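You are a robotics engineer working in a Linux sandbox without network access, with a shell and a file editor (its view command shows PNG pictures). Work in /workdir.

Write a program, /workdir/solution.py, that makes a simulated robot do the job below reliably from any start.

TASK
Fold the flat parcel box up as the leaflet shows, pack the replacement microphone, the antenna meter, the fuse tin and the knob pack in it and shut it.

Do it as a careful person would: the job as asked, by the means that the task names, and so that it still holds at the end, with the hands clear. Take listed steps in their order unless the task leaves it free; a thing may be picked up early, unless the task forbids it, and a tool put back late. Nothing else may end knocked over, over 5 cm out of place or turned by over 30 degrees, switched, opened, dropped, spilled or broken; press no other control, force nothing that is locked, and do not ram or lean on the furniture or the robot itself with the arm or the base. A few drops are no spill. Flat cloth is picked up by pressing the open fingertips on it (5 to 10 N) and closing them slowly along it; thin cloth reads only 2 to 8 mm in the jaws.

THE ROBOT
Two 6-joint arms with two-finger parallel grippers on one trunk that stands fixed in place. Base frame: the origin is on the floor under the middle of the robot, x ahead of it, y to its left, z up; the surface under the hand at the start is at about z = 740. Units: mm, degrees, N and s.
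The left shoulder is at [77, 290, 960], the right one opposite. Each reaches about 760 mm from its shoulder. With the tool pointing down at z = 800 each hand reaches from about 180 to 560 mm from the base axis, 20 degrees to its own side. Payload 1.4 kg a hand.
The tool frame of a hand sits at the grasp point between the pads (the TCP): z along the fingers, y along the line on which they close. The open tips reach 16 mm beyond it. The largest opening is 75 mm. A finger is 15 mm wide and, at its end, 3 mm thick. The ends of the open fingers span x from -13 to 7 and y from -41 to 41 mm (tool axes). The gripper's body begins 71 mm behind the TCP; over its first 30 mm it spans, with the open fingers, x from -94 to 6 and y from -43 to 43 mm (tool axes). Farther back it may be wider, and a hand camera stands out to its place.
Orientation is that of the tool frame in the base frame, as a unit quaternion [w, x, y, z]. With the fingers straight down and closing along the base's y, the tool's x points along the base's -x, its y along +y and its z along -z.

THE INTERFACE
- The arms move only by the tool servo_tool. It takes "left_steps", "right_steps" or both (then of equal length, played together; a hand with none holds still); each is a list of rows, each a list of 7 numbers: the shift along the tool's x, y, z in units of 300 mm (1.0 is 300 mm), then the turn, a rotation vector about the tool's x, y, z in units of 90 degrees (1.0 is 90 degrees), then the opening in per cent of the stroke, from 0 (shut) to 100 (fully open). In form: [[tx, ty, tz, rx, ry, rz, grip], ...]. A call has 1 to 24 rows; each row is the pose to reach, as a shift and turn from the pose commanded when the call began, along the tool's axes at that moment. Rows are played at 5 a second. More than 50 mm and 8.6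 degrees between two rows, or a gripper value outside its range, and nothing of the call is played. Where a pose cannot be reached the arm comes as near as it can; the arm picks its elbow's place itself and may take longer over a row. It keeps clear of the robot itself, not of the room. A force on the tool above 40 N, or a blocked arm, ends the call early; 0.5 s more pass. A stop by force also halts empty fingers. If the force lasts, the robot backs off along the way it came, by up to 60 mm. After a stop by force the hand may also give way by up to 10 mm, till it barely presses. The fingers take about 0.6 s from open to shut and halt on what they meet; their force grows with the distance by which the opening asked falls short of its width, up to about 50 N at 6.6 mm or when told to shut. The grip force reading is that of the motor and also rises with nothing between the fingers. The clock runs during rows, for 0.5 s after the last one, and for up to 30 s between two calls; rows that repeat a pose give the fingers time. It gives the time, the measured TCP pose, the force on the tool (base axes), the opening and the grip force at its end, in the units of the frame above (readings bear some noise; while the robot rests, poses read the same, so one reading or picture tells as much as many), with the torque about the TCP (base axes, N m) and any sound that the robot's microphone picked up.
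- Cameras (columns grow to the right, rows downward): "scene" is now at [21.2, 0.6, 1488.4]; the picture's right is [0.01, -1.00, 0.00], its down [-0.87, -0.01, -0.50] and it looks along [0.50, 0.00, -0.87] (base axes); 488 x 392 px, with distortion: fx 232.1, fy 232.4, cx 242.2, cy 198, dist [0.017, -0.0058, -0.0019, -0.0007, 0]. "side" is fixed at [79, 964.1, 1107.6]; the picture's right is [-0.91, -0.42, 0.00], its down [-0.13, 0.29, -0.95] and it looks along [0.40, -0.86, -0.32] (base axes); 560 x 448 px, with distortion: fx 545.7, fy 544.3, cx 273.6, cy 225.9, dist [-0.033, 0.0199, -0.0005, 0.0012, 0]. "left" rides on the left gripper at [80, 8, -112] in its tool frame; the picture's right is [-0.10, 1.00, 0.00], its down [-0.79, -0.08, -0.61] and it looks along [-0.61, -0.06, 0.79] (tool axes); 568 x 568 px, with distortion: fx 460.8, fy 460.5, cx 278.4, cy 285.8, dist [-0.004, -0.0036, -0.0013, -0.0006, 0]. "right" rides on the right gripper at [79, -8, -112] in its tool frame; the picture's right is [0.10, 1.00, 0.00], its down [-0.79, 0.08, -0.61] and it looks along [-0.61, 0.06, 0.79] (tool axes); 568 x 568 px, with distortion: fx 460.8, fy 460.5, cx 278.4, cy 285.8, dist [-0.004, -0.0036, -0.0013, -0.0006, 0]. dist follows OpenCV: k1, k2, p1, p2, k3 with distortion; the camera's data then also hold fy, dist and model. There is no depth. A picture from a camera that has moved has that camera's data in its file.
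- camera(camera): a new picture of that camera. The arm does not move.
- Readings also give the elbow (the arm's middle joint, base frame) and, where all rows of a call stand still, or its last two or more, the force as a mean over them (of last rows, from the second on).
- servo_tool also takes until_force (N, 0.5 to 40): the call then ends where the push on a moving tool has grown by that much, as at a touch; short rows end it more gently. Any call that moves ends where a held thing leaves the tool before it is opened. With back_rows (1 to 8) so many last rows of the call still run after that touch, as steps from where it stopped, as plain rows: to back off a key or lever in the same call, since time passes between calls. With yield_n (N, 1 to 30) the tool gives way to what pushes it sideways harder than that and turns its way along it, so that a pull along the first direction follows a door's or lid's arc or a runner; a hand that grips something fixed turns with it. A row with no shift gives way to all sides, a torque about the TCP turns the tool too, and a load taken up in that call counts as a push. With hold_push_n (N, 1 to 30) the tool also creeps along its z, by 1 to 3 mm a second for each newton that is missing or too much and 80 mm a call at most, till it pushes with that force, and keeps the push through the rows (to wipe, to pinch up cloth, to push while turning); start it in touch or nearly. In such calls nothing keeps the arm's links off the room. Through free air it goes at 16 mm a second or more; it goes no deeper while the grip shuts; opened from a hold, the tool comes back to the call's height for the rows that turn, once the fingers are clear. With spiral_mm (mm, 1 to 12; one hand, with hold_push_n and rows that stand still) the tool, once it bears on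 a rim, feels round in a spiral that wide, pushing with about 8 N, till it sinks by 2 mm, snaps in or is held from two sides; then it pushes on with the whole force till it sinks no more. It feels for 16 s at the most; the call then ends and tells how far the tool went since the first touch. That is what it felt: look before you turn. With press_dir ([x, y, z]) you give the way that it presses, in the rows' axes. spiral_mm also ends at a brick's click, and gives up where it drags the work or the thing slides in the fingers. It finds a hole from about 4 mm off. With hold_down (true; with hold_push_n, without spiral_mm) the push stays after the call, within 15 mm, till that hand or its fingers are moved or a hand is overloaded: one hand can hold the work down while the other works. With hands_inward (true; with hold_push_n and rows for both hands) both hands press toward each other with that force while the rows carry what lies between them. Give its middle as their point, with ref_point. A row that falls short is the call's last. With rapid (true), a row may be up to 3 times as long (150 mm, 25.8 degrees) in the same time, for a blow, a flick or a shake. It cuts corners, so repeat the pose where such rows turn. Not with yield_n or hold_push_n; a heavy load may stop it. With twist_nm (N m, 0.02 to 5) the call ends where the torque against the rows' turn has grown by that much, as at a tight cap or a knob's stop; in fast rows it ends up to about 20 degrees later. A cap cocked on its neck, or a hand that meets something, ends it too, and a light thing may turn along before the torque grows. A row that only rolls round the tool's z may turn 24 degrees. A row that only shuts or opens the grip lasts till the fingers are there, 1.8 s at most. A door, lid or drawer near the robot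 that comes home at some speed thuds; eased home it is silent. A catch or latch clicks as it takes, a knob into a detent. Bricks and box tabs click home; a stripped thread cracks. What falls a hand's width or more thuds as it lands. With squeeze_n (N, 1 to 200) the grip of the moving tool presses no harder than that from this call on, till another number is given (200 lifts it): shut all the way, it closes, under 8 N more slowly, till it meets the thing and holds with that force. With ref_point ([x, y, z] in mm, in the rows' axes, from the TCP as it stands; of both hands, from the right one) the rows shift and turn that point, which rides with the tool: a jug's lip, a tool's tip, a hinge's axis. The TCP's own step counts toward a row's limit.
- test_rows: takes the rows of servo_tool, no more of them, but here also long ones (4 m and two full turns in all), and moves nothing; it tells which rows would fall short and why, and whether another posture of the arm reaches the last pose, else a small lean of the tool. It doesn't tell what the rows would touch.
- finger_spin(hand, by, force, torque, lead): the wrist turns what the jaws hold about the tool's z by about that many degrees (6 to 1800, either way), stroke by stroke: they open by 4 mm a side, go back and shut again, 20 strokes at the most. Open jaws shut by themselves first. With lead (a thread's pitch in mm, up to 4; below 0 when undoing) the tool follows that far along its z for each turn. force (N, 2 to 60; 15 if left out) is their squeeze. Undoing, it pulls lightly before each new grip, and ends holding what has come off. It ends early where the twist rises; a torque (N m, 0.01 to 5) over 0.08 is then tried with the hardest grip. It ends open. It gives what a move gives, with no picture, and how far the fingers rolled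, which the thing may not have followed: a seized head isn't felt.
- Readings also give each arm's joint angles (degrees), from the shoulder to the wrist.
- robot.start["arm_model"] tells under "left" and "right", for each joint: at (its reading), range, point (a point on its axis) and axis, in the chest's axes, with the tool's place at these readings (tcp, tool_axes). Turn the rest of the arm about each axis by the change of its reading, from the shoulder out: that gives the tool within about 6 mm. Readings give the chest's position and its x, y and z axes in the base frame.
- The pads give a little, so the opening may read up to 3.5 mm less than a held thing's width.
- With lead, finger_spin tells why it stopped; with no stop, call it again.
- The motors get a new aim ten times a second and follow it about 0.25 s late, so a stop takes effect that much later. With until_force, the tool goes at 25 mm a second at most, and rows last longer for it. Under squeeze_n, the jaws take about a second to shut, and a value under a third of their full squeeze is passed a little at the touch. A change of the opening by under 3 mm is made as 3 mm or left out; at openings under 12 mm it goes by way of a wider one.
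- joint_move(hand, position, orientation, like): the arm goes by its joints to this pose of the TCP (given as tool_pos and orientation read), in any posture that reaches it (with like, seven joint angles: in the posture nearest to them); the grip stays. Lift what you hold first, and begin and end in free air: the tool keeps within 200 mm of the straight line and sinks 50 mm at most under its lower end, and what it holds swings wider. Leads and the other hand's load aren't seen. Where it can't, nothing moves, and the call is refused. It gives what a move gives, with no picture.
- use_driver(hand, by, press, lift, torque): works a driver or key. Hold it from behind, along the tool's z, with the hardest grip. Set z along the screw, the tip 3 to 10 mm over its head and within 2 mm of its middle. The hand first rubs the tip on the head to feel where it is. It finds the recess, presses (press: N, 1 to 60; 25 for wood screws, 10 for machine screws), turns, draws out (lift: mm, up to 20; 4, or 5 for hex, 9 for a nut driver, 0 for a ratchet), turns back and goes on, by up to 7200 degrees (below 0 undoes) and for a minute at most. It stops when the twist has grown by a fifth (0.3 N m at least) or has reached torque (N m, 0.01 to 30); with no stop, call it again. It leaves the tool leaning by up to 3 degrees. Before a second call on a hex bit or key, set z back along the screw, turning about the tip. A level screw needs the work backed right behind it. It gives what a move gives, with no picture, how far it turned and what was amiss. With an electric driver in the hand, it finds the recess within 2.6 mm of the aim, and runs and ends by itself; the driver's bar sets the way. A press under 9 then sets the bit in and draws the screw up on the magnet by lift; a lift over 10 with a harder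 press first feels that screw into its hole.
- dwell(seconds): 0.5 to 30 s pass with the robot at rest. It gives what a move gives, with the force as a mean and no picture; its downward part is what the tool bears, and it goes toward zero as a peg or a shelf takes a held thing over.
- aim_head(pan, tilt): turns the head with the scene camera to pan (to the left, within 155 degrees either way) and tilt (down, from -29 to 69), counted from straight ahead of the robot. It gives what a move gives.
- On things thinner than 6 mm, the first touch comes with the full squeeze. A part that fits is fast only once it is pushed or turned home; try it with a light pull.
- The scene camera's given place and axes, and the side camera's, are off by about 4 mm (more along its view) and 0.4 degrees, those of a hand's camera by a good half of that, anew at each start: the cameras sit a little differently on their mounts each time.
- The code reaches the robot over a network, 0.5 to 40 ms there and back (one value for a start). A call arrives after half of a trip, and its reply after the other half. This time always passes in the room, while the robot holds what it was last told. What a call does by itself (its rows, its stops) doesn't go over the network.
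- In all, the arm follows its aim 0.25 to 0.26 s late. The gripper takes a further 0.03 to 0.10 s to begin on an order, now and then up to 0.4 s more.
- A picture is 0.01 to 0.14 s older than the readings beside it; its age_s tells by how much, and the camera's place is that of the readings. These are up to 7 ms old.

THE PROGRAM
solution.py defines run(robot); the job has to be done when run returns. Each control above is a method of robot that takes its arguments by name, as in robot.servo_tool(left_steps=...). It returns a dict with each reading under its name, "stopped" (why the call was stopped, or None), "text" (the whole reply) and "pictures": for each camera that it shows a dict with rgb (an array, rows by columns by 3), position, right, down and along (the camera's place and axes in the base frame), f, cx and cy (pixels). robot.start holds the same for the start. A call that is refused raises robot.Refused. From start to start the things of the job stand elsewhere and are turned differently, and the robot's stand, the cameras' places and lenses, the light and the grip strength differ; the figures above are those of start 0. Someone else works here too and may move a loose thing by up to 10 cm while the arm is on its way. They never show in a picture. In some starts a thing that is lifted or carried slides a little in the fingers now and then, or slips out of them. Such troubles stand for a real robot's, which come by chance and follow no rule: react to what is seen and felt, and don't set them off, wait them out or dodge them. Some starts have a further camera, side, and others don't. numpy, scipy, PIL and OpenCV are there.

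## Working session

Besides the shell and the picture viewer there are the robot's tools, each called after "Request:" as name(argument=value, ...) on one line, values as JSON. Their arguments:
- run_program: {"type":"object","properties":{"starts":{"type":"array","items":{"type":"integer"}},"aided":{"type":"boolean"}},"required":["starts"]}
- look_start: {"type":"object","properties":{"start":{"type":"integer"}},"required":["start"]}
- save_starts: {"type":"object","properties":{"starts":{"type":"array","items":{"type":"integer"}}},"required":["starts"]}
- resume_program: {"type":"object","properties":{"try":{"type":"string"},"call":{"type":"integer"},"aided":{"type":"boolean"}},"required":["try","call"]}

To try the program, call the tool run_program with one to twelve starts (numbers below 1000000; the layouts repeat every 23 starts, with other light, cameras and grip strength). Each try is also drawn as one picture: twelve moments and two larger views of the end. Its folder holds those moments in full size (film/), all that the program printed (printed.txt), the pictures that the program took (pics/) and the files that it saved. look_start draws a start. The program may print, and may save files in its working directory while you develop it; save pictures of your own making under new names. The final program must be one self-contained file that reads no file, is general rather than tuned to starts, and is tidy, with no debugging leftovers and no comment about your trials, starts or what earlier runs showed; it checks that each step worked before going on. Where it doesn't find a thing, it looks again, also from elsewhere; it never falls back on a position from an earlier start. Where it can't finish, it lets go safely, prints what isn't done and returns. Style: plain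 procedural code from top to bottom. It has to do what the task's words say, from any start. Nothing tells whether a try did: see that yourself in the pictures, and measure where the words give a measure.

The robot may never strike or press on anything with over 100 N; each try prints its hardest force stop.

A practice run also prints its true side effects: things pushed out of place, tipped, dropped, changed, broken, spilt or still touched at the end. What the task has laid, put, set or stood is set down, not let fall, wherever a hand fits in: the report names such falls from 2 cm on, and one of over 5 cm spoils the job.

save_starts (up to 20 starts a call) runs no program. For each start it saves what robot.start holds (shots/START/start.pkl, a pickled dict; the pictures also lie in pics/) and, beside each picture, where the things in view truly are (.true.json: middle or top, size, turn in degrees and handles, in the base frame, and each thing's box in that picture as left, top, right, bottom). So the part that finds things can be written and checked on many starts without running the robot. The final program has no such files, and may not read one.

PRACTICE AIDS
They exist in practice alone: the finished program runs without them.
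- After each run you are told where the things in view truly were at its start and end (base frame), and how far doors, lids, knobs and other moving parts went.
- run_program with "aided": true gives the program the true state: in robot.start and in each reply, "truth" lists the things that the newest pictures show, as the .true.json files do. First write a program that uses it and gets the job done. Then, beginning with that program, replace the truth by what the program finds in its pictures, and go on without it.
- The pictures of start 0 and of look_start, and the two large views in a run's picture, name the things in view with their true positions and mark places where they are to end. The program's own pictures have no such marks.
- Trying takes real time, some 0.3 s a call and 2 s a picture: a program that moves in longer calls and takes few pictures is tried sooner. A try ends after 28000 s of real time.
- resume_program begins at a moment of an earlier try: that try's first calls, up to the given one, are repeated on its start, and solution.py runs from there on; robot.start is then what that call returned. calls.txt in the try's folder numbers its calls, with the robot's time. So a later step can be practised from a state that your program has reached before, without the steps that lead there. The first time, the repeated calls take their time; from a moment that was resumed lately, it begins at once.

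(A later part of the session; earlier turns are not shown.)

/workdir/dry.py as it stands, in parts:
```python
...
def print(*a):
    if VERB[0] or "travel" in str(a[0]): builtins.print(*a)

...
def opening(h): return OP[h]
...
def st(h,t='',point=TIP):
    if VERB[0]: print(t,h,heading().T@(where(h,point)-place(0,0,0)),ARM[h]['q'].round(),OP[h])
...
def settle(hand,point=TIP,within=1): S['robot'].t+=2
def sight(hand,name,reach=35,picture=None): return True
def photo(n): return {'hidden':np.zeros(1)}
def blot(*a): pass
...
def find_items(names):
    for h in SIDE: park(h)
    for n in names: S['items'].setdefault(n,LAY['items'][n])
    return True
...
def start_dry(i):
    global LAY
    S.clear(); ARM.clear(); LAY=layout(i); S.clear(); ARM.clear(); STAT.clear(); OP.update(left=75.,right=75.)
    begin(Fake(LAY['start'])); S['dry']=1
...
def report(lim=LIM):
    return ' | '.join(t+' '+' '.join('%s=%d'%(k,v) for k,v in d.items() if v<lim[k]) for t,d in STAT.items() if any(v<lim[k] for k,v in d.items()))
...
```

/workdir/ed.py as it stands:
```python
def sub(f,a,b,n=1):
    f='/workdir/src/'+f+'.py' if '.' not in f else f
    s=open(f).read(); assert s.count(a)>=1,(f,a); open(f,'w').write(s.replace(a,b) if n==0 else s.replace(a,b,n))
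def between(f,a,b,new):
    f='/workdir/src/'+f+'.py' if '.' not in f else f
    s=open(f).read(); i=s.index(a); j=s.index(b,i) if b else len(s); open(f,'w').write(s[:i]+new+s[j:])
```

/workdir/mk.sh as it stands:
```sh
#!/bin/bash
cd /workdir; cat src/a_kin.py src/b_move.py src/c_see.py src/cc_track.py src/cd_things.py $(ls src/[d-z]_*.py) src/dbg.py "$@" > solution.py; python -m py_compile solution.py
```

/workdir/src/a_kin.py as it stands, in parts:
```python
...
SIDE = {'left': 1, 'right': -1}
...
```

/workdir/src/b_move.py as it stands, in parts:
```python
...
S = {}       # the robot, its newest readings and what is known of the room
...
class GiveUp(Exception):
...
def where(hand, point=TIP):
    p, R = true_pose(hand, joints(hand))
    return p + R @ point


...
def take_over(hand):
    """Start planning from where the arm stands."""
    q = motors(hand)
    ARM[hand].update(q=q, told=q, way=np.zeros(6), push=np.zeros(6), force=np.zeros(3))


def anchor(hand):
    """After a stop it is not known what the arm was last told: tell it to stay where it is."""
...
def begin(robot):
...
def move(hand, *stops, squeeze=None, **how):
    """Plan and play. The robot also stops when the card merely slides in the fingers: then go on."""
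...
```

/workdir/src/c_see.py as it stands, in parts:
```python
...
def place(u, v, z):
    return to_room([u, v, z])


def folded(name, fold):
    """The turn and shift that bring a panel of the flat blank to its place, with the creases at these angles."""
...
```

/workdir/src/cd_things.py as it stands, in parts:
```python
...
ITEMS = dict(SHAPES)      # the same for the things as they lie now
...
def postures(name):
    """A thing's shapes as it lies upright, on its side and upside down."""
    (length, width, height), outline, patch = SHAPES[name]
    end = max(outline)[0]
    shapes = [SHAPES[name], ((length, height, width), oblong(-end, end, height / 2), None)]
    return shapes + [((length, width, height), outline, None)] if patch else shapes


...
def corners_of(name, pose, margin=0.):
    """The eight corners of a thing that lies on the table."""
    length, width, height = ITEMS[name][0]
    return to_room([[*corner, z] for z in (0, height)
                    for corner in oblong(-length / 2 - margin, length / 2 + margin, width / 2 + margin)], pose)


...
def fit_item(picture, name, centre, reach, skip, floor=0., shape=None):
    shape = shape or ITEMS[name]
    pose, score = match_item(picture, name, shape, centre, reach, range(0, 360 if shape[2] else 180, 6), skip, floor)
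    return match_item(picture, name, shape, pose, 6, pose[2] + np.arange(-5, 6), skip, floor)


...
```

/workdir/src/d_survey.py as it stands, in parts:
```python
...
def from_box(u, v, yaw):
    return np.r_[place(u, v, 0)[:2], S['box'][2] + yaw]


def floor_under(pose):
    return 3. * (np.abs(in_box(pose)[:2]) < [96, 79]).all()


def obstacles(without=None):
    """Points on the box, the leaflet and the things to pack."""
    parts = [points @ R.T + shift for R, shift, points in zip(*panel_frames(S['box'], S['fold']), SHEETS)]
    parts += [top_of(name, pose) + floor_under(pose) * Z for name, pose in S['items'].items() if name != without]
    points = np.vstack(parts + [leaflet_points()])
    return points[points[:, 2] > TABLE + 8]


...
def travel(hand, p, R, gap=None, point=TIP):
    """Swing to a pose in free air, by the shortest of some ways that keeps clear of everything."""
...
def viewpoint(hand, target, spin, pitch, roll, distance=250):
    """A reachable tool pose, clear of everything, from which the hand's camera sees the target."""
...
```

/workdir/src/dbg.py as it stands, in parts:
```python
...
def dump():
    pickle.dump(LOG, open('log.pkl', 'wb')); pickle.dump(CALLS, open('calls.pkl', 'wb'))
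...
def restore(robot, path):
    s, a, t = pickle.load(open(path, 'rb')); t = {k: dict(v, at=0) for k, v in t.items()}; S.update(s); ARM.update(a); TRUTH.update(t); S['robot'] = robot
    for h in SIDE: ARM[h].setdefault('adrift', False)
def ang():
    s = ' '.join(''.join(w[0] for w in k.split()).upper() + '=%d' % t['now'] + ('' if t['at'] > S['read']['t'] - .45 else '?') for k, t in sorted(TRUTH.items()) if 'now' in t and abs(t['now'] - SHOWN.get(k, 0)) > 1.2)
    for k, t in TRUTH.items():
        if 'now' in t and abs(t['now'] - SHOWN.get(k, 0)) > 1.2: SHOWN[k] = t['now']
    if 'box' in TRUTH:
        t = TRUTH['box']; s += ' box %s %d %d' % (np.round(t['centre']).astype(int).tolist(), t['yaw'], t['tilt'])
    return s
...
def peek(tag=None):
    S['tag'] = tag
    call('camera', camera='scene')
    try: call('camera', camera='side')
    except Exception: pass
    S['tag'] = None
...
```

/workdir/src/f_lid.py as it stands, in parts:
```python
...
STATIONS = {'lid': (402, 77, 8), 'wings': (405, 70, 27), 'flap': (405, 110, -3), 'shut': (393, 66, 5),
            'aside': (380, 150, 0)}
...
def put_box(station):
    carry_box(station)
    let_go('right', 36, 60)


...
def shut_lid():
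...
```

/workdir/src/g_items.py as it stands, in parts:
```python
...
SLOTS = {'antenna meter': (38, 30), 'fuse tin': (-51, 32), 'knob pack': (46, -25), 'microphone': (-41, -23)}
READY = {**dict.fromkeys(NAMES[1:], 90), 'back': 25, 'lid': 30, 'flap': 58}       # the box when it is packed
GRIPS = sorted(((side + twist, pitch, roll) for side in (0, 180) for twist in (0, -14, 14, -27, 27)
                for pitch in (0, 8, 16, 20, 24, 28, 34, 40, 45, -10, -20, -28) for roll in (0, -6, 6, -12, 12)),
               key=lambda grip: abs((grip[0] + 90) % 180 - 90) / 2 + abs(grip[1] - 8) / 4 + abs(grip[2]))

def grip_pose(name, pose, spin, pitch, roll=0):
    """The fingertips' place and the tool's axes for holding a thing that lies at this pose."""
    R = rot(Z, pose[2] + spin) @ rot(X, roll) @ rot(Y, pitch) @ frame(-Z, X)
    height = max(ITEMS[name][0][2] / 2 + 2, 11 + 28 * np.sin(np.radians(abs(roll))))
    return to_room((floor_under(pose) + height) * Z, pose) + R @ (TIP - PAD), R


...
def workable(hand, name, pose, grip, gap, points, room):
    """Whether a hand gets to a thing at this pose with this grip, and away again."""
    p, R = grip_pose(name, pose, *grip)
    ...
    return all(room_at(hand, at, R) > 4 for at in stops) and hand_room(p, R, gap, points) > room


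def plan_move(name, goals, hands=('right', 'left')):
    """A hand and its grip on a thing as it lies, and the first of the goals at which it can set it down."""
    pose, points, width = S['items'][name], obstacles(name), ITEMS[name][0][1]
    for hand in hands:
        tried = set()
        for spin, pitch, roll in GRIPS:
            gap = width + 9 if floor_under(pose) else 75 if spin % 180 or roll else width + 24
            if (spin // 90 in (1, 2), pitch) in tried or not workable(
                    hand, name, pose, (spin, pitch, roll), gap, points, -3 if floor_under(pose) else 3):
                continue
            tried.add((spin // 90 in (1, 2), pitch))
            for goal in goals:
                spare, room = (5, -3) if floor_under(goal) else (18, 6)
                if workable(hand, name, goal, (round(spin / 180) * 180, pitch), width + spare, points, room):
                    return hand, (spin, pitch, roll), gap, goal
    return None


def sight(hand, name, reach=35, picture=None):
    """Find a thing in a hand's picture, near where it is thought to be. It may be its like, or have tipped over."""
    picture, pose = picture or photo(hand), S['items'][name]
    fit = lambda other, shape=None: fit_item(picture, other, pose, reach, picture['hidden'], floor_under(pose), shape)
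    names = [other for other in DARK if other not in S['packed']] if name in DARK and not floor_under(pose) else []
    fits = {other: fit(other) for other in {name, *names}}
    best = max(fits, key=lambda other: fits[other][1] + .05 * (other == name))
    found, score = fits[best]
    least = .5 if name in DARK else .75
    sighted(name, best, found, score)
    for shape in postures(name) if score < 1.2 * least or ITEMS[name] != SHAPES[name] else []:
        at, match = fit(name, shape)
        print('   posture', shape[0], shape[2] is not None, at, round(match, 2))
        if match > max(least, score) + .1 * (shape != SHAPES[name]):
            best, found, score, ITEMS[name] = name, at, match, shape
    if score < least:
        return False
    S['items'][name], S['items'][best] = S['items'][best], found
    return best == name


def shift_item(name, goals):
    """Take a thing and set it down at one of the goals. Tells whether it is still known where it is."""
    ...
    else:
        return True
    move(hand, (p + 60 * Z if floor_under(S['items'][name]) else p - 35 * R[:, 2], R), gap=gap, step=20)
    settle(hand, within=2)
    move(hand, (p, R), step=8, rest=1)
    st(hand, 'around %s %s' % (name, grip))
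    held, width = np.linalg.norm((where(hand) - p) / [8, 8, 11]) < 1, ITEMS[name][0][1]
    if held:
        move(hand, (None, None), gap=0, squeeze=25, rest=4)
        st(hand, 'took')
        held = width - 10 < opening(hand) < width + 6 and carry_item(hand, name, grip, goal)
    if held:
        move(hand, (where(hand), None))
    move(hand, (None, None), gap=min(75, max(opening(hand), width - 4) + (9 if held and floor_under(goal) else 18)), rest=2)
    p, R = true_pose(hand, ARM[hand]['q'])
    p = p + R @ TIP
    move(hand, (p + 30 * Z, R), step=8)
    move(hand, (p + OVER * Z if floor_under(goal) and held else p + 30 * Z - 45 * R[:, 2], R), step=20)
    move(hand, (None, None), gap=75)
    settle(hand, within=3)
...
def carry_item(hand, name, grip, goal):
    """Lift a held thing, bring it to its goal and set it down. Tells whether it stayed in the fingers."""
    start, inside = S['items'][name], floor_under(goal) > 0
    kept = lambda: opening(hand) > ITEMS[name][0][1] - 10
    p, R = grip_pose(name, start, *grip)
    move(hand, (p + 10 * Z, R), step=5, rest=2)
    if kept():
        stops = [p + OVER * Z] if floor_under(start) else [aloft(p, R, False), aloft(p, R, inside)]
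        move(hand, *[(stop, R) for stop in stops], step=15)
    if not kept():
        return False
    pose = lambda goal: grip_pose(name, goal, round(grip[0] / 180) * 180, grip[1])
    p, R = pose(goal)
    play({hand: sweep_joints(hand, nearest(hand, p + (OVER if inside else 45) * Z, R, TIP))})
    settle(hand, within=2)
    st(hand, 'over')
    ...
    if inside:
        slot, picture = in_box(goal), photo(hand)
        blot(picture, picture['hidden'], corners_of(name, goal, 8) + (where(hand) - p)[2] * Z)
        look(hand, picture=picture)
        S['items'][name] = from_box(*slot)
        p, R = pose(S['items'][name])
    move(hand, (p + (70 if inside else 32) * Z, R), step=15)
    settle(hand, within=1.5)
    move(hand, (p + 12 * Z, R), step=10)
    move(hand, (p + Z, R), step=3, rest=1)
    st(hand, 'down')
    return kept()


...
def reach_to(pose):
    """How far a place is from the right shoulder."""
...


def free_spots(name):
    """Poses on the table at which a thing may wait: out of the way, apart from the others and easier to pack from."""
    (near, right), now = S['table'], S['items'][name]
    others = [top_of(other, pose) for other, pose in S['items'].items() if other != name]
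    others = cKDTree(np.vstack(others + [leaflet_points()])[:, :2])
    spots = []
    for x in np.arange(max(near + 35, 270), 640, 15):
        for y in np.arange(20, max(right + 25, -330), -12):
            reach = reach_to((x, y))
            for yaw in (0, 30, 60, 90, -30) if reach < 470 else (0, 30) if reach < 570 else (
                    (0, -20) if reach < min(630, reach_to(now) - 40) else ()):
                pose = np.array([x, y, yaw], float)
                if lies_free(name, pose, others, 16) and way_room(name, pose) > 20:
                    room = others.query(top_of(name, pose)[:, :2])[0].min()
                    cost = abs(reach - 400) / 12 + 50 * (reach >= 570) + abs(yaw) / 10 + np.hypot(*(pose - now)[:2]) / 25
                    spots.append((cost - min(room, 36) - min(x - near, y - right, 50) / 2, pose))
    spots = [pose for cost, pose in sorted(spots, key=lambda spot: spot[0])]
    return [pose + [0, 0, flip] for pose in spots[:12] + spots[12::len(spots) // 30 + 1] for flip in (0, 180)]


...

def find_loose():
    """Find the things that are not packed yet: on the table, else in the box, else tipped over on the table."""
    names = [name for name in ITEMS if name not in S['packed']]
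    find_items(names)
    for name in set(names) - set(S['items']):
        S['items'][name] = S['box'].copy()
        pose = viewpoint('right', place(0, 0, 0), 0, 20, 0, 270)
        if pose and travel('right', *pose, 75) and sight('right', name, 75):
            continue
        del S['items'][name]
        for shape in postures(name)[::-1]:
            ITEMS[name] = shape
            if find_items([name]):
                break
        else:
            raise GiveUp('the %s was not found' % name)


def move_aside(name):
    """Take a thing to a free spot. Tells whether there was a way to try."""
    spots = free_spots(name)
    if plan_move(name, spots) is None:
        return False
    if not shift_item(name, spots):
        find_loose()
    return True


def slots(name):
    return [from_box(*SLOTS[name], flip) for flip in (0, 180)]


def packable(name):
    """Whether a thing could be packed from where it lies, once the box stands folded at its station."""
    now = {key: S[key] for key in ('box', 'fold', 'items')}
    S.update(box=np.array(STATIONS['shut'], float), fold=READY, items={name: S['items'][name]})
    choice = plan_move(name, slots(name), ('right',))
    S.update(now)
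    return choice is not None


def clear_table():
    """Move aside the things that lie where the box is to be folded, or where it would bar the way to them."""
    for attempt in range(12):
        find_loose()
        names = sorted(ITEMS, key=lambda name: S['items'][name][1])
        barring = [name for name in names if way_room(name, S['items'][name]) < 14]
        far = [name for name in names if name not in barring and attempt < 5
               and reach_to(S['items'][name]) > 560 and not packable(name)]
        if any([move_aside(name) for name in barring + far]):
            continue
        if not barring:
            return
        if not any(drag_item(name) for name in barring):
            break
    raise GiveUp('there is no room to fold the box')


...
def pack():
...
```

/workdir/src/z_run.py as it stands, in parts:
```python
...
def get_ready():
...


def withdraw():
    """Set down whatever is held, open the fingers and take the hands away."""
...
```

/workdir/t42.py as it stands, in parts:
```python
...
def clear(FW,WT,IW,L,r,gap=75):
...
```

```bash
cd /workdir && python - <<'EOF'
from ed import *
between('g_items','def plan_move','def sight','''def plan_move(name, goals, hands=('right', 'left'), askew=None):
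    """A hand and its grip on a thing as it lies, and the first of the goals at which it can set it down."""
    pose, points, width = S['items'][name], obstacles(name), ITEMS[name][0][1]
    if askew is None:
        askew = 1 if goals and floor_under(goals[0]) and not floor_under(pose) else 4
    for hand in hands:
        tried = set()
        for spin, pitch, roll in GRIPS:
            if abs((spin + 90) % 180 - 90) / 14 + abs(roll) / 6 > askew:
                continue
            gap = width + 9 if floor_under(pose) else 75 if spin % 180 or roll else width + 24
            if (spin // 90 in (1, 2), pitch) in tried or not workable(
                    hand, name, pose, (spin, pitch, roll), gap, points, -3 if floor_under(pose) else 3):
                continue
            tried.add((spin // 90 in (1, 2), pitch))
            for goal in goals:
                spare, room = (5, -3) if floor_under(goal) else (18, 6)
                if workable(hand, name, goal, (round(spin / 180) * 180, pitch), width + spare, points, room):
                    return hand, (spin, pitch, roll), gap, goal
    return None


''')
sub('g_items','''    fit = lambda other, shape=None: fit_item(picture, other, pose, reach, picture['hidden'], floor_under(pose), shape)
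''','''    skip = picture['hidden'].copy()
    for other in S['packed']:
        blot(picture, skip, corners_of(other, S['items'][other], -4))
    fit = lambda other, shape=None: fit_item(picture, other, pose, reach, skip, floor_under(pose), shape)
''')
sub('g_items','''    if score < least:
        return False
''','''    if score < least or any(np.linalg.norm((found - S['items'][other])[:2]) < 28 for other in S['packed']):
        return False
''')
sub('g_items','''        move(hand, (None, None), gap=0, squeeze=25, rest=4)
        st(hand, 'took')
        held = width - 10 < opening(hand) < width + 6 and carry_item(hand, name, grip, goal)
''','''        move(hand, (p - 28 * np.sin(np.radians(abs(grip[2]))) * Z, R), gap=0, squeeze=25, rows=2, rest=3)
        st(hand, 'took')
        held = width - 10 < opening(hand) < width + (3 if floor_under(goal) else 9) and carry_item(hand, name, grip, goal)
''')
sub('g_items','''    p, R = grip_pose(name, start, *grip)
    move(hand, (p + 10 * Z, R), step=5, rest=2)
''','''    p, R = grip_pose(name, start, *grip)
    high = max(0, (where(hand) - grip_pose(name, start, *grip[:2])[0])[2] - 2)
    move(hand, (p + 10 * Z, R), step=5, rest=2)
''')
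sub('g_items','''    move(hand, (p + 12 * Z, R), step=10)
    move(hand, (p + Z, R), step=3, rest=1)
''','''    move(hand, (p + (12 + high) * Z, R), step=10)
    move(hand, (p + (1 + high) * Z, R), step=3, rest=1)
''')
between('g_items','def find_loose','def move_aside','''def find_in_box(name):
    S['items'][name] = S['box'].copy()
    pose = viewpoint('right', place(0, 0, 0), 0, 20, 0, 270)
    if pose and travel('right', *pose, 75) and sight('right', name, 75):
        return True
    del S['items'][name]
    return False


def find_tipped(name):
    for shape in postures(name)[::-1]:
        ITEMS[name] = shape
        if find_items([name]):
            return True
    return False


def find_loose():
    """Find the things that are not packed yet: on the table, else in the box, tipped over or behind the box."""
    names = [name for name in ITEMS if name not in S['packed']]
    find_items(names)
    for name in names:
        if name in S['items'] or find_in_box(name) or find_tipped(name):
            continue
        if S['fold']['front'] < 45 or abs(S['box'][1] - STATIONS['aside'][1]) < 30:
            raise GiveUp('the %s was not found' % name)
        put_box('aside')
        find_loose()
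        move_aside(name)
        put_box('shut')


''')
sub('g_items','''    """Whether a thing could be packed from where it lies, once the box stands folded at its station."""''','''    """Whether a thing could be packed with a square grip from where it lies, once the box stands folded."""''')
sub('g_items',"choice = plan_move(name, slots(name), ('right',))\n    S.update(now)","choice = plan_move(name, slots(name), ('right',), 0)\n    S.update(now)")
sub('g_items','''        far = [name for name in names if name not in barring and attempt < 5
               and reach_to(S['items'][name]) > 560 and not packable(name)]
        if any([move_aside(name) for name in barring + far]):''','''        awkward = [name for name in names if name not in barring and attempt < 4 and not packable(name)]
        if any([move_aside(name) for name in barring + awkward]):''')
EOF
cat dall.sh; cat dry.py
```

```text
#!/bin/bash
cd /workdir; (python dry.py 0 1 2 3 4 5 6 7 8 9 10 11 > v/d1.txt 2>&1 & python dry.py 12 13 14 15 16 17 18 19 20 21 22 > v/d2.txt 2>&1; wait); cat v/d1.txt v/d2.txt
exec(open("/workdir/lib.py").read())
import inspect as _insp, builtins, traceback, os
TN={'replacement microphone':'microphone','antenna meter':'antenna meter','fuse tin':'fuse tin','knob pack':'knob pack'}
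def layout(i):
    f='v/lay%d.pkl'%i
    if os.path.exists(f): return pickle.load(open(f,'rb'))
    s=pickle.load(open(f'shots/{i}/start.pkl','rb'))
    class R: start=s
    begin(R)
    p=prepare(s['pictures']['scene'],'scene',{h:(joints(h),opening(h)) for h in SIDE})
    T={}
    for cam in ('side','left','right','scene'):
        if os.path.exists(f'shots/{i}/pics/000_{cam}.true.json'): T.update({t['name']:t for t in json.load(open(f'shots/{i}/pics/000_{cam}.true.json'))['things']})
    b=T['flat parcel box']; S['box']=np.r_[b['centre'][:2],b['yaw']]
    L=T.get('box leaflet')
    s.pop('pictures')
    d=dict(start=s,box=S['box'],table=find_table(p),L=L,items={n:np.r_[T[k]['centre'][:2],T[k]['yaw']+90] for k,n in TN.items()},seen=find_leaflet(p))
    pickle.dump(d,open(f,'wb')); return d
STAT={}; VERB=[0]
def print(*a):
    if VERB[0] or "travel" in str(a[0]): builtins.print(*a)

def stack():
    f=sys._getframe(); out=[]
    while f: out.append(f.f_code.co_name); f=f.f_back
    return out
TOP=('learn_arms','clear_table','slide_blank','pinch_side','sweep_side','hold_down','fold_ear','pinch_up','roll_front','lift_front','crease_top','seat_front','carry_box','raise_lid','fold_wing','fold_flap','pack','shut_lid','fold_front','park')
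def tag():
    s=stack(); t=[n for n in s if n in TOP]
    return (t[-1] if t and t[-1] in ('slide_blank','raise_lid','clear_table','pack') else t[0] if t else 'other')+('.t' if 'travel' in s else '')
def note(key,v):
    d=STAT.setdefault(tag(),{}); d[key]=min(d.get(key,999),v)
class Fake:
    class Refused(Exception): pass
    def __init__(s,start): s.start=start; s.t=0; s.n=0
    def servo_tool(s,**a):
        s.t+=.5+.2*max(len(v) for k,v in a.items() if 'steps' in k); s.n+=1
        return dict(stopped=None,t=s.t,heard='click, click' if 'seat_front' in stack() else '')
    def dwell(s,seconds): s.t+=seconds; return dict(stopped=None,t=s.t)
    def aim_head(s,**a): return {}
OP={'left':75.,'right':75.}
_motors=motors
def motors(h): return ARM[h]['q'] if 'q' in ARM.get(h,{}) and S.get('dry') else _motors(h)
def joints(h): return motors(h)
def opening(h): return OP[h]
_play=play; _nearest=nearest
def nearest(hand,p,R,point):
    S['eased']=0; r=solve(hand,p-R@point,R)[1]
    try: return _nearest(hand,p,R,point)
    finally:
        if 'inspect' not in stack(): note('joint',r); note('-eased',-S['eased'])
def play(plans,**o):
    st_=stack()
    for h,rows in plans.items():
        g=rows[-1][1]*.75
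        if g>0: OP[h]=g
        elif OP[h]>0 and not S.get('held'+h):
            fr=sys._getframe()
            while fr and fr.f_code.co_name not in ('grab','shift_item','pinch_up','roll_front','take_side','seat_front'): fr=fr.f_back
            if fr is None or 'travel' in st_: OP[h]=0.
            elif fr.f_code.co_name=='seat_front': OP[h]=9.
            elif fr.f_code.co_name=='take_side': OP[h]=2.8
            elif fr.f_code.co_name=='pinch_up': OP[h]=fr.f_locals['width']
            elif fr.f_code.co_name=='roll_front': OP[h]=9. if 'lean' in fr.f_locals and 'angle' in fr.f_locals and fr.f_locals['angle']>150 else 0.
            else: OP[h]=fr.f_locals['width']
        S['held'+h]=g==0
        if S.get('leaflet') is not None:
            pts=leaflet_points(); its=[top_of(n,q) for n,q in S['items'].items()]
            for row in rows[::2]+rows[-1:]:
                p,R=true_pose(h,row[2]); p=p+R@TIP
                m,r=balls(h,row[2],OP[h]); note('leaf',(cKDTree(pts).query(m)[0]-r).min())
                hull=(HULL[HULL[:,2]<0]-TIP)@R.T+p; note('table',hull[:,2].min()-TABLE); note('stand',stand_room(h,row[0],OP[h]))
                if its and 'shift_item' not in st_: note('items',hand_room(p,R,OP[h],np.vstack(its)) if hull[:,2].min()<TABLE+80 or p[2]<TABLE+60 else 60)
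                if 'travel' in st_ and S.get('deep'): note('box',(cKDTree(obstacles()).query(m)[0]-r).min())
    S['room']=999
    try: return _play(plans,**o)
    finally: note('arms',S['room'])
def st(h,t='',point=TIP):
    if VERB[0]: print(t,h,heading().T@(where(h,point)-place(0,0,0)),ARM[h]['q'].round(),OP[h])
def look(camera,ranges=None,spread=5,picture=None):
    S['robot'].t+=3; S['lost']=False
    if 'front' in (ranges or {}):
        S['lifts']=S.get('lifts',0)+1
    if 'inner' in (ranges or {}) and S['fold']['inner']>5: S['fold']['inner']=7
    if 'flap' in (ranges or {}) and 'fold_flap' in stack() and S['fold']['flap']>50: S['fold'].update(back=25,lid=33,flap=55)
    return True
def mark(n): pass
_fu=free_up
def free_up(n):
    builtins.print('   free_up',n); return _fu(n)
_drag=drag_item
def drag_item(n):
    r=_drag(n); builtins.print('   drag',n,r); return r
_shift=shift_item
def shift_item(n,g):
    a=S['items'][n].copy(); c=plan_move(n,g); r=_shift(n,g)
    if not floor_under(g[0]) and (np.hypot(*a[:2]-[60,-300])>600 or c[0]=='left'): builtins.print('   aside',n,S['fold']['front']>0,c[:2],a.round(),S['items'][n].round())
    return r
def settle(hand,point=TIP,within=1): S['robot'].t+=2
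def sight(hand,name,reach=35,picture=None): return True
def photo(n): return {'hidden':np.zeros(1)}
def blot(*a): pass
def spot_items(*a): return {}
def match_item(picture,name,c,*a): return c,1.
def find_items(names):
    for h in SIDE: park(h)
    for n in names: S['items'].setdefault(n,LAY['items'][n])
    return True
def survey():
    play({hand: sweep_joints(hand, nearest(hand, *rest_pose(hand), TIP), 75) for hand in SIDE})
    S['box']=LAY['box'].copy(); x=max(to_room(np.c_[BLANK,0*BLANK[:,0]])[:,0].max()+25,555)
    S.update(table=LAY['table'],leaflet=LAY.get('leaflet',np.array([[x,S['box'][1]-130],[x,S['box'][1]+290]])),pan=15)
def start_dry(i):
    global LAY
    S.clear(); ARM.clear(); LAY=layout(i); S.clear(); ARM.clear(); STAT.clear(); OP.update(left=75.,right=75.)
    begin(Fake(LAY['start'])); S['dry']=1
LIM={'joint':0,'-eased':-.1,'leaf':25,'table':12,'stand':16,'items':1,'arms':13,'box':8}
def report(lim=LIM):
    return ' | '.join(t+' '+' '.join('%s=%d'%(k,v) for k,v in d.items() if v<lim[k]) for t,d in STAT.items() if any(v<lim[k] for k,v in d.items()))
def snap(): return pickle.dumps(({k:v for k,v in S.items()},ARM,OP))
def back(s):
    a,b,c=pickle.loads(s); S.clear(); S.update(a); ARM.update(b); OP.update(c); STAT.clear()
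def dry(i,steps=None,quiet=True):
    start_dry(i); t=time.time(); msg=''
    try:
        for f in steps or [f for f,_ in STEPS]: f()
    except GiveUp as e: msg='GIVEUP %s in %s'%(e,[x.name for x in traceback.extract_tb(e.__traceback__)][1:6])
    builtins.print(i,'t=%d calls=%d cpu=%d'%(S['robot'].t,S['robot'].n,time.time()-t),msg,report())
if __name__=='__main__':
    for i in map(int,sys.argv[1:]): dry(i)
```

```bash
cd /workdir && python - <<'EOF'
from ed import *
sub('dry.py','''    if not floor_under(g[0]) and (np.hypot(*a[:2]-[60,-300])>600 or c[0]=='left'): builtins.print('   aside',n,S['fold']['front']>0,c[:2],a.round(),S['items'][n].round())''','''    if not floor_under(g[0]): S['moves']=S.get('moves','')+' %s%s:%s%s'%('P' if S['fold']['front']>0 else '',n[0],c[0][0],str(c[1]).replace(' ','') if c[1][0]%180 or c[1][2] else '')
    elif c[1][0]%180 or c[1][2]: S['moves']=S.get('moves','')+' IN%s%s'%(n[0],str(c[1]).replace(' ',''))''')
sub('dry.py',"msg,report())","msg,S.get('moves',''),'||',report())")
EOF
cat lib.py | head -12; ./mk.sh; time ./dall.sh | cut -c1-250
```

```text
import glob
exec(''.join(open(f).read() for f in ['/workdir/src/a_kin.py','/workdir/src/b_move.py','/workdir/src/c_see.py','/workdir/src/cc_track.py','/workdir/src/cd_things.py']+sorted(glob.glob('/workdir/src/[d-z]_*.py'))))
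import pickle,json,time,sys
from PIL import Image
np.set_printoptions(precision=2,suppress=True,linewidth=200)
TNAMES = {'front': 'front wall', 'top': 'wall top', 'inner': 'inner wall', 'back': 'back wall', 'lid': 'lid', 'flap': 'lid flap'}
for _e, _n in (('near', 'left'), ('far', 'right')):
    TNAMES.update({_e + ' side': _n + ' side', _e + ' wing': _n + ' lid wing', _e + ' front ear': _n + ' front ear', _e + ' back ear': _n + ' back ear'})
def load(l):
    S['gains']=dict(l.get('gains',{})); ARM.update(l['arm']); S['box']=np.array(l['box'])
    T=l['truth']; S['fold']={k:T.get(v,{}).get('now',0.) for k,v in TNAMES.items()} if T else dict(l['fold'])
    p=prepare(l['pic'],l['cam'],{h:(l['q'][h],l['op'][h]) for h in SIDE})
0 t=1274 calls=474 cpu=10   a:r k:r(0,8,12) f:r || 
1 t=1234 calls=458 cpu=10   a:r k:r(0,8,-6) || lift_front items=-2
2 t=1244 calls=456 cpu=9   f:r || slide_blank -eased=0
3 t=1284 calls=477 cpu=10   f:r a:r m:r(0,8,6) || 
4 t=1193 calls=441 cpu=9   a:r || lift_front items=-2
5 t=1208 calls=440 cpu=9   || slide_blank -eased=0
6 t=1232 calls=457 cpu=10   m:r k:r || pinch_up stand=14
7 t=1212 calls=445 cpu=9   k:r || 
8 t=1254 calls=468 cpu=9   f:r m:r || 
9 t=1211 calls=444 cpu=9   m:r || sweep_side.t leaf=23 | sweep_side leaf=0 | pinch_up.t leaf=20 | pinch_up leaf=-8 | hold_down stand=10 | crease_top.t stand=5
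10 t=1179 calls=428 cpu=8   || pinch_up leaf=18
11 t=1263 calls=473 cpu=10   f:r k:r m:r(14,8,-6) || pinch_up stand=2 | hold_down stand=10 | crease_top.t stand=5
12 t=1169 calls=426 cpu=9   || pinch_up stand=14
13 t=1244 calls=461 cpu=10   f:r m:r || slide_blank stand=8
14 t=1362 calls=520 cpu=12   m:r k:r a:r(14,40,-12) f:l f:r || slide_blank -eased=0 | lift_front items=0
15 t=1239 calls=459 cpu=10   m:r f:r(207,45,-6) || clear_table leaf=17
16 t=1202 calls=442 cpu=9   k:r || lift_front items=0
17 t=1261 calls=473 cpu=10   a:r f:r k:r || lift_front items=-2 | pack.t stand=11
18 t=1324 calls=497 cpu=11   k:r m:r f:l(0,40,-6) f:r INf(0,24,-6) || lift_front items=0
19 t=1166 calls=425 cpu=9   || pinch_up stand=2 | hold_down stand=10 | crease_top.t stand=5
20 t=1298 calls=486 cpu=10   m:r k:r(0,8,-12) f:r || slide_blank -eased=0 | lift_front items=0
   free_up ['antenna meter']
21 t=1391 calls=539 cpu=13   m:r f:r a:r a:r a:r a:r Pa:r || slide_blank stand=11 | lift_front items=-2
22 t=1304 calls=490 cpu=11   m:r f:r(-14,40,0) k:l(27,45,-6) k:r || lift_front items=0
real	2m0.135s
user	3m56.548s
sys	0m0.125s
```

```bash
cd /workdir && python - <<'EOF'
from ed import *
between('g_items','def move_aside','def clear_table','''def move_aside(name, askew=4):
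    """Take a thing to a free spot. Tells whether there was a way to try."""
    spots = free_spots(name)
    if plan_move(name, spots, askew=askew) is None:
        return False
    if not shift_item(name, spots):
        find_loose()
    return True


''')
sub('g_items','''def free_spots(name):''','''def slots(name):
    return [from_box(*SLOTS[name], flip) for flip in (0, 180)]


def packable(name, pose):
    """Whether a thing at this pose could be packed with a square grip, once the box stands folded."""
    now = {key: S[key] for key in ('box', 'fold', 'items')}
    S.update(box=np.array(STATIONS['shut'], float), fold=READY, items={name: pose})
    choice = plan_move(name, slots(name), ('right',), 0)
    S.update(now)
    return choice is not None


def free_spots(name):''')
sub('g_items','''    return [pose + [0, 0, flip] for pose in spots[:12] + spots[12::len(spots) // 30 + 1] for flip in (0, 180)]''','''    spots = sorted(spots[:12] + spots[12::len(spots) // 30 + 1], key=lambda pose: not packable(name, pose))
    return [pose + [0, 0, flip] for pose in spots for flip in (0, 180)]''')
sub('g_items','''attempt < 4 and not packable(name)]
        if any([move_aside(name) for name in barring + awkward]):''','''attempt < 5 and not packable(name, S['items'][name])]
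        if any(any([move_aside(name, askew) for name in barring + awkward]) for askew in (0, 1, 4)):''')
sub('g_items','for attempt in range(12):\n        find_loose()','for attempt in range(14):\n        find_loose()')
EOF
./mk.sh; time ./dall.sh | cut -c1-150
```

```text
0 t=1279 calls=476 cpu=14   a:r f:r k:r(0,8,12) || 
1 t=1234 calls=458 cpu=11   a:r k:r(0,8,-6) || lift_front items=-2
2 t=1244 calls=456 cpu=10   f:r || slide_blank -eased=0
3 t=1290 calls=479 cpu=12   f:r a:r m:r(0,8,6) || 
4 t=1193 calls=441 cpu=10   a:r || lift_front items=-2
5 t=1208 calls=440 cpu=8   || slide_blank -eased=0
6 t=1232 calls=457 cpu=10   m:r k:r || pinch_up stand=14
7 t=1212 calls=445 cpu=10   k:r || 
8 t=1254 calls=468 cpu=9   f:r m:r || 
9 t=1211 calls=444 cpu=9   m:r || sweep_side.t leaf=23 | sweep_side leaf=0 | pinch_up.t leaf=20 | pinch_up leaf=-8 | hold_down stand=10 | crease_top.t
10 t=1179 calls=428 cpu=8   || pinch_up leaf=18
11 t=1263 calls=473 cpu=12   f:r k:r m:r(14,8,-6) || pinch_up stand=2 | hold_down stand=10 | crease_top.t stand=5
12 t=1169 calls=426 cpu=8   || pinch_up stand=14
13 t=1244 calls=461 cpu=10   f:r m:r || slide_blank stand=8
   free_up ['antenna meter']
14 t=1390 calls=534 cpu=16   m:r k:r f:l f:r a:r(14,40,-12) Pa:r || slide_blank -eased=0 | lift_front items=0
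15 t=1239 calls=459 cpu=10   m:r f:r(207,45,-6) || clear_table leaf=17
16 t=1202 calls=442 cpu=10   k:r || lift_front items=0
17 t=1261 calls=473 cpu=11   a:r f:r k:r || lift_front items=-2 | pack.t stand=11
18 t=1287 calls=479 cpu=12   k:r m:r f:l(0,40,-6) || lift_front items=0
19 t=1166 calls=425 cpu=8   || pinch_up stand=2 | hold_down stand=10 | crease_top.t stand=5
20 t=1307 calls=487 cpu=12   m:r f:r k:r(0,8,-12) || slide_blank -eased=0 | lift_front items=0
21 t=1279 calls=478 cpu=10   m:r f:r a:r || slide_blank stand=11
22 t=1308 calls=491 cpu=15   m:r f:r(-14,40,0) k:l(27,45,-6) k:r || lift_front items=0
real	2m8.870s
user	4m14.185s
sys	0m0.134s
```

```bash
cd /workdir && cat > t57.py <<'EOF'
exec(open('dry.py').read().split("if __name__")[0])
_s2=shift_item
def shift_item(n,g):
    a=S['items'][n].copy(); c=plan_move(n,g); r=_s2(n,g); builtins.print(n,c[:2],a.round(),S['items'][n].round(),packable(n,S['items'][n]),S['fold']['front']); return r
for i in map(int,sys.argv[1:]):
    start_dry(i); get_ready(); builtins.print(i,S['table']); clear_table(); builtins.print({k:v.round() for k,v in S['items'].items()})
    S.update(box=np.array(STATIONS['shut'], float), fold=dict(READY)); pack()
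EOF
python t57.py 14 0 20
```

```text
14 (np.float64(302.0), np.float64(-187.0))
microphone ('right', (0, 8, 0)) [410. -54. 152.] [ 412. -112.  180.] True 0.0
knob pack ('right', (180, 24, 0)) [546.   7.  18.] [532. -76.   0.] True 0.0
fuse tin ('left', (180, 45, 0)) [649.  29. -52.] [607.   8.   0.] False 0.0
fuse tin ('right', (180, 40, 0)) [607.   8.   0.] [ 562. -160.   30.] True 0.0
antenna meter ('right', (14, 40, -12)) [ 684. -102.  158.] [ 637. -100.  180.] False 0.0
{'fuse tin': array([ 562., -160.,   30.]), 'knob pack': array([532., -76.,   0.]), 'microphone': array([ 412., -112.,  180.]), 'antenna meter': array([ 637., -100.,  180.])}
fuse tin ('right', (180, 16, 0)) [ 562. -160.   30.] [339.  93.   5.] True 90
knob pack ('right', (180, 16, 0)) [532. -76.   0.] [441.  45.   5.] True 90
microphone ('right', (0, 8, 0)) [ 412. -112.  180.] [354.  40. 185.] True 90
   free_up ['antenna meter']
antenna meter ('right', (0, 34, 0)) [ 637. -100.  180.] [ 592. -136.  180.] True 90
antenna meter ('right', (0, 24, 0)) [ 592. -136.  180.] [428.  99. 185.] True 90
0 (np.float64(252.0), np.float64(-252.0))
antenna meter ('right', (180, 8, 0)) [409. -63.  18.] [ 422. -124.    0.] True 0.0
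fuse tin ('right', (180, 34, 0)) [589. -46.  62.] [ 452. -208.    0.] True 0.0
knob pack ('right', (0, 8, 12)) [ 613. -221.  -87.] [ 542. -196.  180.] True 0.0
{'fuse tin': array([ 452., -208.,    0.]), 'knob pack': array([ 542., -196.,  180.]), 'microphone': array([ 305., -108.,  239.]), 'antenna meter': array([ 422., -124.,    0.])}
antenna meter ('right', (180, 24, 0)) [ 422. -124.    0.] [428.  99.   5.] True 90
fuse tin ('right', (180, 8, 0)) [ 452. -208.    0.] [339.  93.   5.] True 90
knob pack ('right', (0, 16, 0)) [ 542. -196.  180.] [441.  45. 185.] True 90
microphone ('right', (0, 8, 0)) [ 305. -108.  239.] [354.  40. 185.] True 90
20 (np.float64(293.0), np.float64(-229.0))
microphone ('right', (0, 8, 0)) [440. -13. 171.] [ 343. -112.  180.] True 0.0
fuse tin ('right', (0, 45, 0)) [622.  25. 196.] [ 448. -184.  180.] True 0.0
knob pack ('right', (0, 8, -12)) [ 598. -119.  112.] [ 553. -184.  180.] True 0.0
{'fuse tin': array([ 448., -184.,  180.]), 'knob pack': array([ 553., -184.,  180.]), 'microphone': array([ 343., -112.,  180.]), 'antenna meter': array([ 474., -101.,    9.])}
antenna meter ('right', (180, 24, 0)) [ 474. -101.    9.] [428.  99.   5.] True 90
fuse tin ('right', (0, 8, 0)) [ 448. -184.  180.] [339.  93. 185.] True 90
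knob pack ('right', (0, 16, 0)) [ 553. -184.  180.] [441.  45. 185.] True 90
microphone ('right', (0, 8, 0)) [ 343. -112.  180.] [354.  40. 185.] True 90
```

```bash
cd /workdir && python - <<'EOF'
from ed import *
sub('g_items','abs(grip[1] - 8) / 4 + abs(grip[2]))','abs(grip[1] - 8) / 4 + grip[2] ** 2 / 6)')
EOF
python t57.py 0 20 15 22 | grep -v "^{" | grep " 0.0$"
cat > x_t.py <<'EOF'
def run(robot):
    begin(robot); restore(robot, '/workdir/runs/064_start31/ck_pack.pkl'); S['read'] = dict(robot.start); S['n'] = 850; note = 'DONE'
    for h in SIDE: take_over(h); anchor(h)
    S['packed'] = {'fuse tin', 'knob pack', 'antenna meter'}
    S['items'] = {n: from_box(*SLOTS[n], 0) for n in SLOTS}
    try:
        pack(); shut_lid(); withdraw(); peek('end')
    except Exception as e:
        note = repr(e); print(traceback.format_exc())
    SHOWN.clear(); print(note, ang()); builtins.print(note); dump()
EOF
./mk.sh x_t.py
```

```text
antenna meter ('right', (180, 8, 0)) [409. -63.  18.] [ 422. -124.    0.] True 0.0
fuse tin ('right', (180, 34, 0)) [589. -46.  62.] [ 452. -208.    0.] True 0.0
knob pack ('right', (-14, 24, 6)) [ 613. -221.  -87.] [ 557. -196.  180.] True 0.0
microphone ('right', (0, 8, 0)) [440. -13. 171.] [ 343. -112.  180.] True 0.0
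fuse tin ('right', (0, 45, 0)) [622.  25. 196.] [ 448. -184.  180.] True 0.0
knob pack ('right', (207, -20, 0)) [ 598. -119.  112.] [ 358. -184.    0.] True 0.0
microphone ('right', (180, 8, 0)) [411. -46. -12.] [ 380. -220.   30.] True 0.0
fuse tin ('right', (207, 45, -6)) [625.  15. -36.] [560. -52.   0.] True 0.0
microphone ('right', (0, 8, 0)) [441. -45. 143.] [ 412. -112.  180.] True 0.0
fuse tin ('right', (-14, 40, 0)) [555.  22. -81.] [ 502. -160.  180.] True 0.0
knob pack ('left', (27, 45, -6)) [627.  59.  75.] [592.  -4. 180.] False 0.0
knob pack ('right', (0, 34, 0)) [592.  -4. 180.] [ 607. -160.  180.] True 0.0
```

Request:
resume_program(try="064_start31", call=850, aided=true)

```text
start 31: the program ran to its end; ended at 1570 s after 209 calls; force stops 1, the hardest at 40 N; side effects: none; picture: runs/065_start31/film.png
truly, at the start (base frame, mm): flat parcel box middle [482.0, 272.0, 741.0], turned 7.0 degrees; replacement microphone middle [595.0, -14.0, 752.0], turned 81.0 degrees; flat parcel box inside top [482.0, 274.0, 743.0], turned 7.0 degrees; antenna meter middle [357.0, -163.0, 751.0], turned 149.0 degrees; fuse tin middle [638.0, -144.0, 749.0], turned 132.0 degrees; knob pack middle [505.0, -118.0, 750.0], turned -72.0 degrees; flat parcel box left front ear middle [368.0, 153.0, 741.0], turned to -0.0 degrees (shut 90.0, open 0.0); flat parcel box left side middle [356.0, 257.0, 741.0], turned to 0.0 degrees (shut 90.0, open 0.0); flat parcel box front wall middle [495.0, 163.0, 741.0], turned to -0.0 degrees (shut 90.0, open 0.0); flat parcel box left back ear middle [344.0, 362.0, 741.0], turned to 0.0 degrees (shut 90.0, open 0.0); flat parcel box wall top middle [498.0, 129.0, 741.0], turned to -0.0 degrees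 (shut 90.0, open 0.0); flat parcel box inner wall middle [502.0, 96.0, 741.0], turned to -0.0 degrees (shut 90.0, open 0.0); flat parcel box back wall middle [470.0, 381.0, 741.0], turned to -0.0 degrees (shut 90.0, open 0.0); flat parcel box right front ear middle [620.0, 182.0, 741.0], turned to -0.0 degrees (shut 90.0, open 0.0); flat parcel box left lid wing middle [343.0, 475.0, 741.0], turned to 0.0 degrees (shut 90.0, open 0.0); flat parcel box right side middle [608.0, 286.0, 741.0], turned to -0.0 degrees (shut 90.0, open 0.0)
truly, at the end (base frame, mm): flat parcel box middle [398.0, 66.0, 741.0], turned 4.0 degrees; flat parcel box inside top [398.0, 68.0, 743.0], turned 4.0 degrees; fuse tin middle [345.0, 93.0, 752.0], turned 96.0 degrees; flat parcel box left back ear middle [326.0, 137.0, 772.0], turned to 89.6 degrees (shut 90.0, open 0.0); flat parcel box back wall middle [393.0, 146.0, 772.0], turned to 87.9 degrees (shut 90.0, open 0.0); flat parcel box right back ear middle [460.0, 146.0, 772.0], turned to 89.6 degrees (shut 90.0, open 0.0); flat parcel box left lid wing middle [306.0, 63.0, 779.0], turned to 88.3 degrees (shut 90.0, open 0.0); flat parcel box lid middle [398.0, 73.0, 802.0], turned to 92.3 degrees (shut 90.0, open 0.0); flat parcel box left side middle [302.0, 59.0, 772.0], turned to 89.3 degrees (shut 90.0, open 0.0)
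truly, parts that move: flat parcel box left front ear turns from 90 (shut) to 0 (open) degrees: -0 at the start, -16.4 to 151.3 on the way, 89.6 at the end; flat parcel box left side turns from 90 (shut) to 0 (open) degrees: 0 at the start, 0 to 143.7 on the way, 89.3 at the end; flat parcel box front wall turns from 90 (shut) to 0 (open) degrees: -0 at the start, -0.9 to 90.7 on the way, 89.6 at the end; flat parcel box left back ear turns from 90 (shut) to 0 (open) degrees: 0 at the start, -16.7 to 151.1 on the way, 89.6 at the end; flat parcel box wall top turns from 90 (shut) to 0 (open) degrees: -0 at the start, -1.1 to 105.8 on the way, 85.3 at the end; flat parcel box inner wall turns from 90 (shut) to 0 (open) degrees: -0 at the start, -1.4 to 109.5 on the way, 94 at the end; flat parcel box back wall turns from 90 (shut) to 0 (open) degrees: -0 at the start, -1.9 to 89.1 on the way, 87.9 at the end; flat parcel box right front ear turns from 90 (shut) to 0 (open) degrees: -0 at the start, -15.3 to 150.9 on the way, 89.6 at the end
DONE
```

```bash
cd /workdir; grep -E "NOTE|took|around|over|down|sight|posture|spot|travel|carried|shut" runs/065_start31/log.txt | cut -c1-170 | head -50
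```

```text
   spot microphone [519.3 -12.5 231. ] 0.27
   spot microphone [493.3 -18.5 346. ] 0.27
   spot microphone [ 457.3 -208.5    5. ] 0.21
   sight 861 microphone  [327.  39. 180.] score 0.30 err [-195.   44.  -59.]
   posture (78, 48, 24) True [327.  39. 180.] 0.3
   posture (78, 24, 48) False [457. 113.  47.] 0.44
   posture (78, 48, 24) False [337.  39.   8.] 0.42
   spot microphone [ 463.3 -248.5    1. ] 0.33
   spot microphone [ 457.3 -246.5    1. ] 0.35
   spot microphone [ 457.3 -246.5    7. ] 0.37
   spot microphone [ 443.3 -228.5  179. ] 0.36
   spot microphone [ 441.3 -228.5    0. ] 0.36
   spot microphone [ 433.3 -228.5    0. ] 0.4
   spot microphone [517.3 -12.5 229. ] 0.27
   spot microphone [ 317.3 -208.5  177. ] 0.21
   spot microphone [489.3 -16.5 351. ] 0.28
[894] around r [ -8.8 -75.5  42.1] e [1.2 0.3 0.1] r [ 0.1 -0.1 -0.2] f [0. 0. 0.] op 44.7 0.0 BW=18 FW=89 IW=93 LBE=79 LFE=89 LLW=88? LS=89 L=33? LF=57? RBE=87 RFE=89 RL
[902] carried r [-12.8 -77.6  40.9] e [-2.9 -1.9 -1.2] r [-0.7  0.3  0.2] f [  0.   0. -12.] op 9.0 35.3  box [386, 148, 741] -1 0 
   spot microphone [515.3  -8.5 241. ] 0.62
   sight 917 microphone  [519.3  -3.5 239. ] score 0.86 err [-2.7  1.5  0. ]
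[923] around microphone (0, 24, 0) r [ 141.8 -151.3   11.3] e [2.1 1.3 5.6] r [ 0.2 -0.4  0. ] f [0. 0. 0.] op 72.0 0.1  box [386, 148, 741] -1 0 
[924] took r [ 142.2 -150.9   10.4] e [2.5 1.7 4.8] r [ 0.2 -0.4 -0.2] f [0. 0. 0.] op 46.1 25.2  box [386, 148, 741] -1 0 
[929] over r [  40.1 -274.4   51.3] e [-0.4 -0.4  0.6] r [-0.3  0.  -0.1] f [0. 0. 0.] op 46.1 25.1  box [386, 148, 741] -1 0 
[936] down r [  41.1 -274.    11.8] e [ 0.7 -0.   2.4] r [-0.   0.  -0.1] f [0. 0. 0.] op 46.1 24.7  box [386, 148, 741] -1 0 
   sight 946 microphone  [ 416.5 -123.   180. ] score 0.87 err [-4.5  1.   0. ]
[953] around r [ -9.9 -74.1  42.7] e [0.1 1.7 0.7] r [ 0.1 -0.3  0.1] f [0. 0. 0.] op 46.3 0.0  box [386, 148, 741] -1 0 
[960] carried r [-11.6 -75.4  40.6] e [-2.6  0.6 -1.6] r [-0.1  0.4 -0.2] f [  0.   0. -12.] op 9.0 35.4 IW=95 box [398, 66, 741] 4 0 
   sight 971 microphone  [ 417.5 -122.   180. ] score 0.91 err [-3.5  2.   0. ]
[977] around microphone (0, 8, 0) r [   9.1 -188.8    9. ] e [2.4 0.5 3.3] r [ 0.  -0.4 -0.3] f [0. 0. 0.] op 72.0 0.2 IW=94 box [398, 66, 741] 4 0 
[978] took r [  10.7 -189.8    8.6] e [ 4.  -0.5  2.9] r [-0.1 -0.6 -0.3] f [0. 0. 0.] op 45.9 24.2  box [398, 66, 741] 4 0 
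[985] over r [-41.1 -24.2  90.1] e [ 1.3 -1.2 -0.6] r [ 0.   0.  -0.6] f [0. 0. 0.] op 45.9 23.8  box [398, 66, 741] 4 0 
[991] down r [-41.7 -22.6  13.8] e [0.7 0.4 3.1] r [ 0.2 -0.2 -0.3] f [0. 0. 0.] op 45.9 24.8  box [398, 66, 741] 4 0 
   sight 998 microphone  [346.7  42.8 186. ] score 0.82 err [-2.3  2.8  1. ]
   spot fuse tin [ 473.3 -250.5    1. ] 0.3
   spot knob pack [ 467.3 -250.5    1. ] 0.3
   spot microphone [ 465.3 -210.5   -2. ] 0.2
   spot antenna meter [ 465.3 -208.5  355. ] 0.18
   shut True 93.30827277614947 83.10789510188077
```

```bash
cd /workdir && grep -h "spot " runs/061_start12/log.txt runs/061_start19/log.txt | awk '{print $2,$NF}' | tr '\n' ';' | cut -c1-1500; echo; grep -h "spot \(micro\|anten\)" runs/06[014]_*/log.txt | awk '{print $NF}' | sort -n | uniq -c | tr '\n' ';' | tr -s ' '; ./mk.sh; cp -r src old/src_1530
```

```text
fuse 0.97;knob 1.04;microphone 0.78;antenna 0.64;fuse 0.97;knob 1.04;microphone 0.78;antenna 0.64;fuse 0.97;knob 1.04;microphone 0.76;antenna 0.64;fuse 0.97;knob 1.04;microphone 0.76;antenna 0.65;fuse 0.97;knob 1.04;microphone 0.76;antenna 0.65;fuse 0.26;knob 0.27;microphone 0.25;antenna 0.25;fuse 0.9;knob 0.97;microphone 0.62;antenna 0.62;fuse 0.9;knob 0.97;microphone 0.62;antenna 0.62;fuse 0.9;knob 0.97;microphone 0.62;antenna 0.62;fuse 0.9;knob 0.97;microphone 0.63;antenna 0.65;fuse 0.9;knob 0.97;microphone 0.63;antenna 0.6;fuse 0.9;knob 0.97;microphone 0.63;antenna 0.61;fuse 0.27;knob 0.26;microphone 0.27;antenna 0.26;

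 1 0.19; 1 0.2; 1 0.21; 2 0.22; 2 0.23; 1 0.24; 5 0.25; 8 0.26; 8 0.27; 11 0.28; 6 0.29; 4 0.3; 3 0.31; 1 0.32; 2 0.33; 2 0.35; 1 0.36; 1 0.46; 1 0.49; 1 0.5; 3 0.53; 1 0.54; 7 0.55; 9 0.56; 7 0.57; 7 0.58; 4 0.59; 23 0.6; 19 0.61; 19 0.62; 20 0.63; 15 0.64; 9 0.65; 7 0.66; 20 0.67; 12 0.68; 1 0.69; 5 0.7; 9 0.71; 6 0.72; 5 0.73; 1 0.74; 3 0.76; 2 0.78;
```

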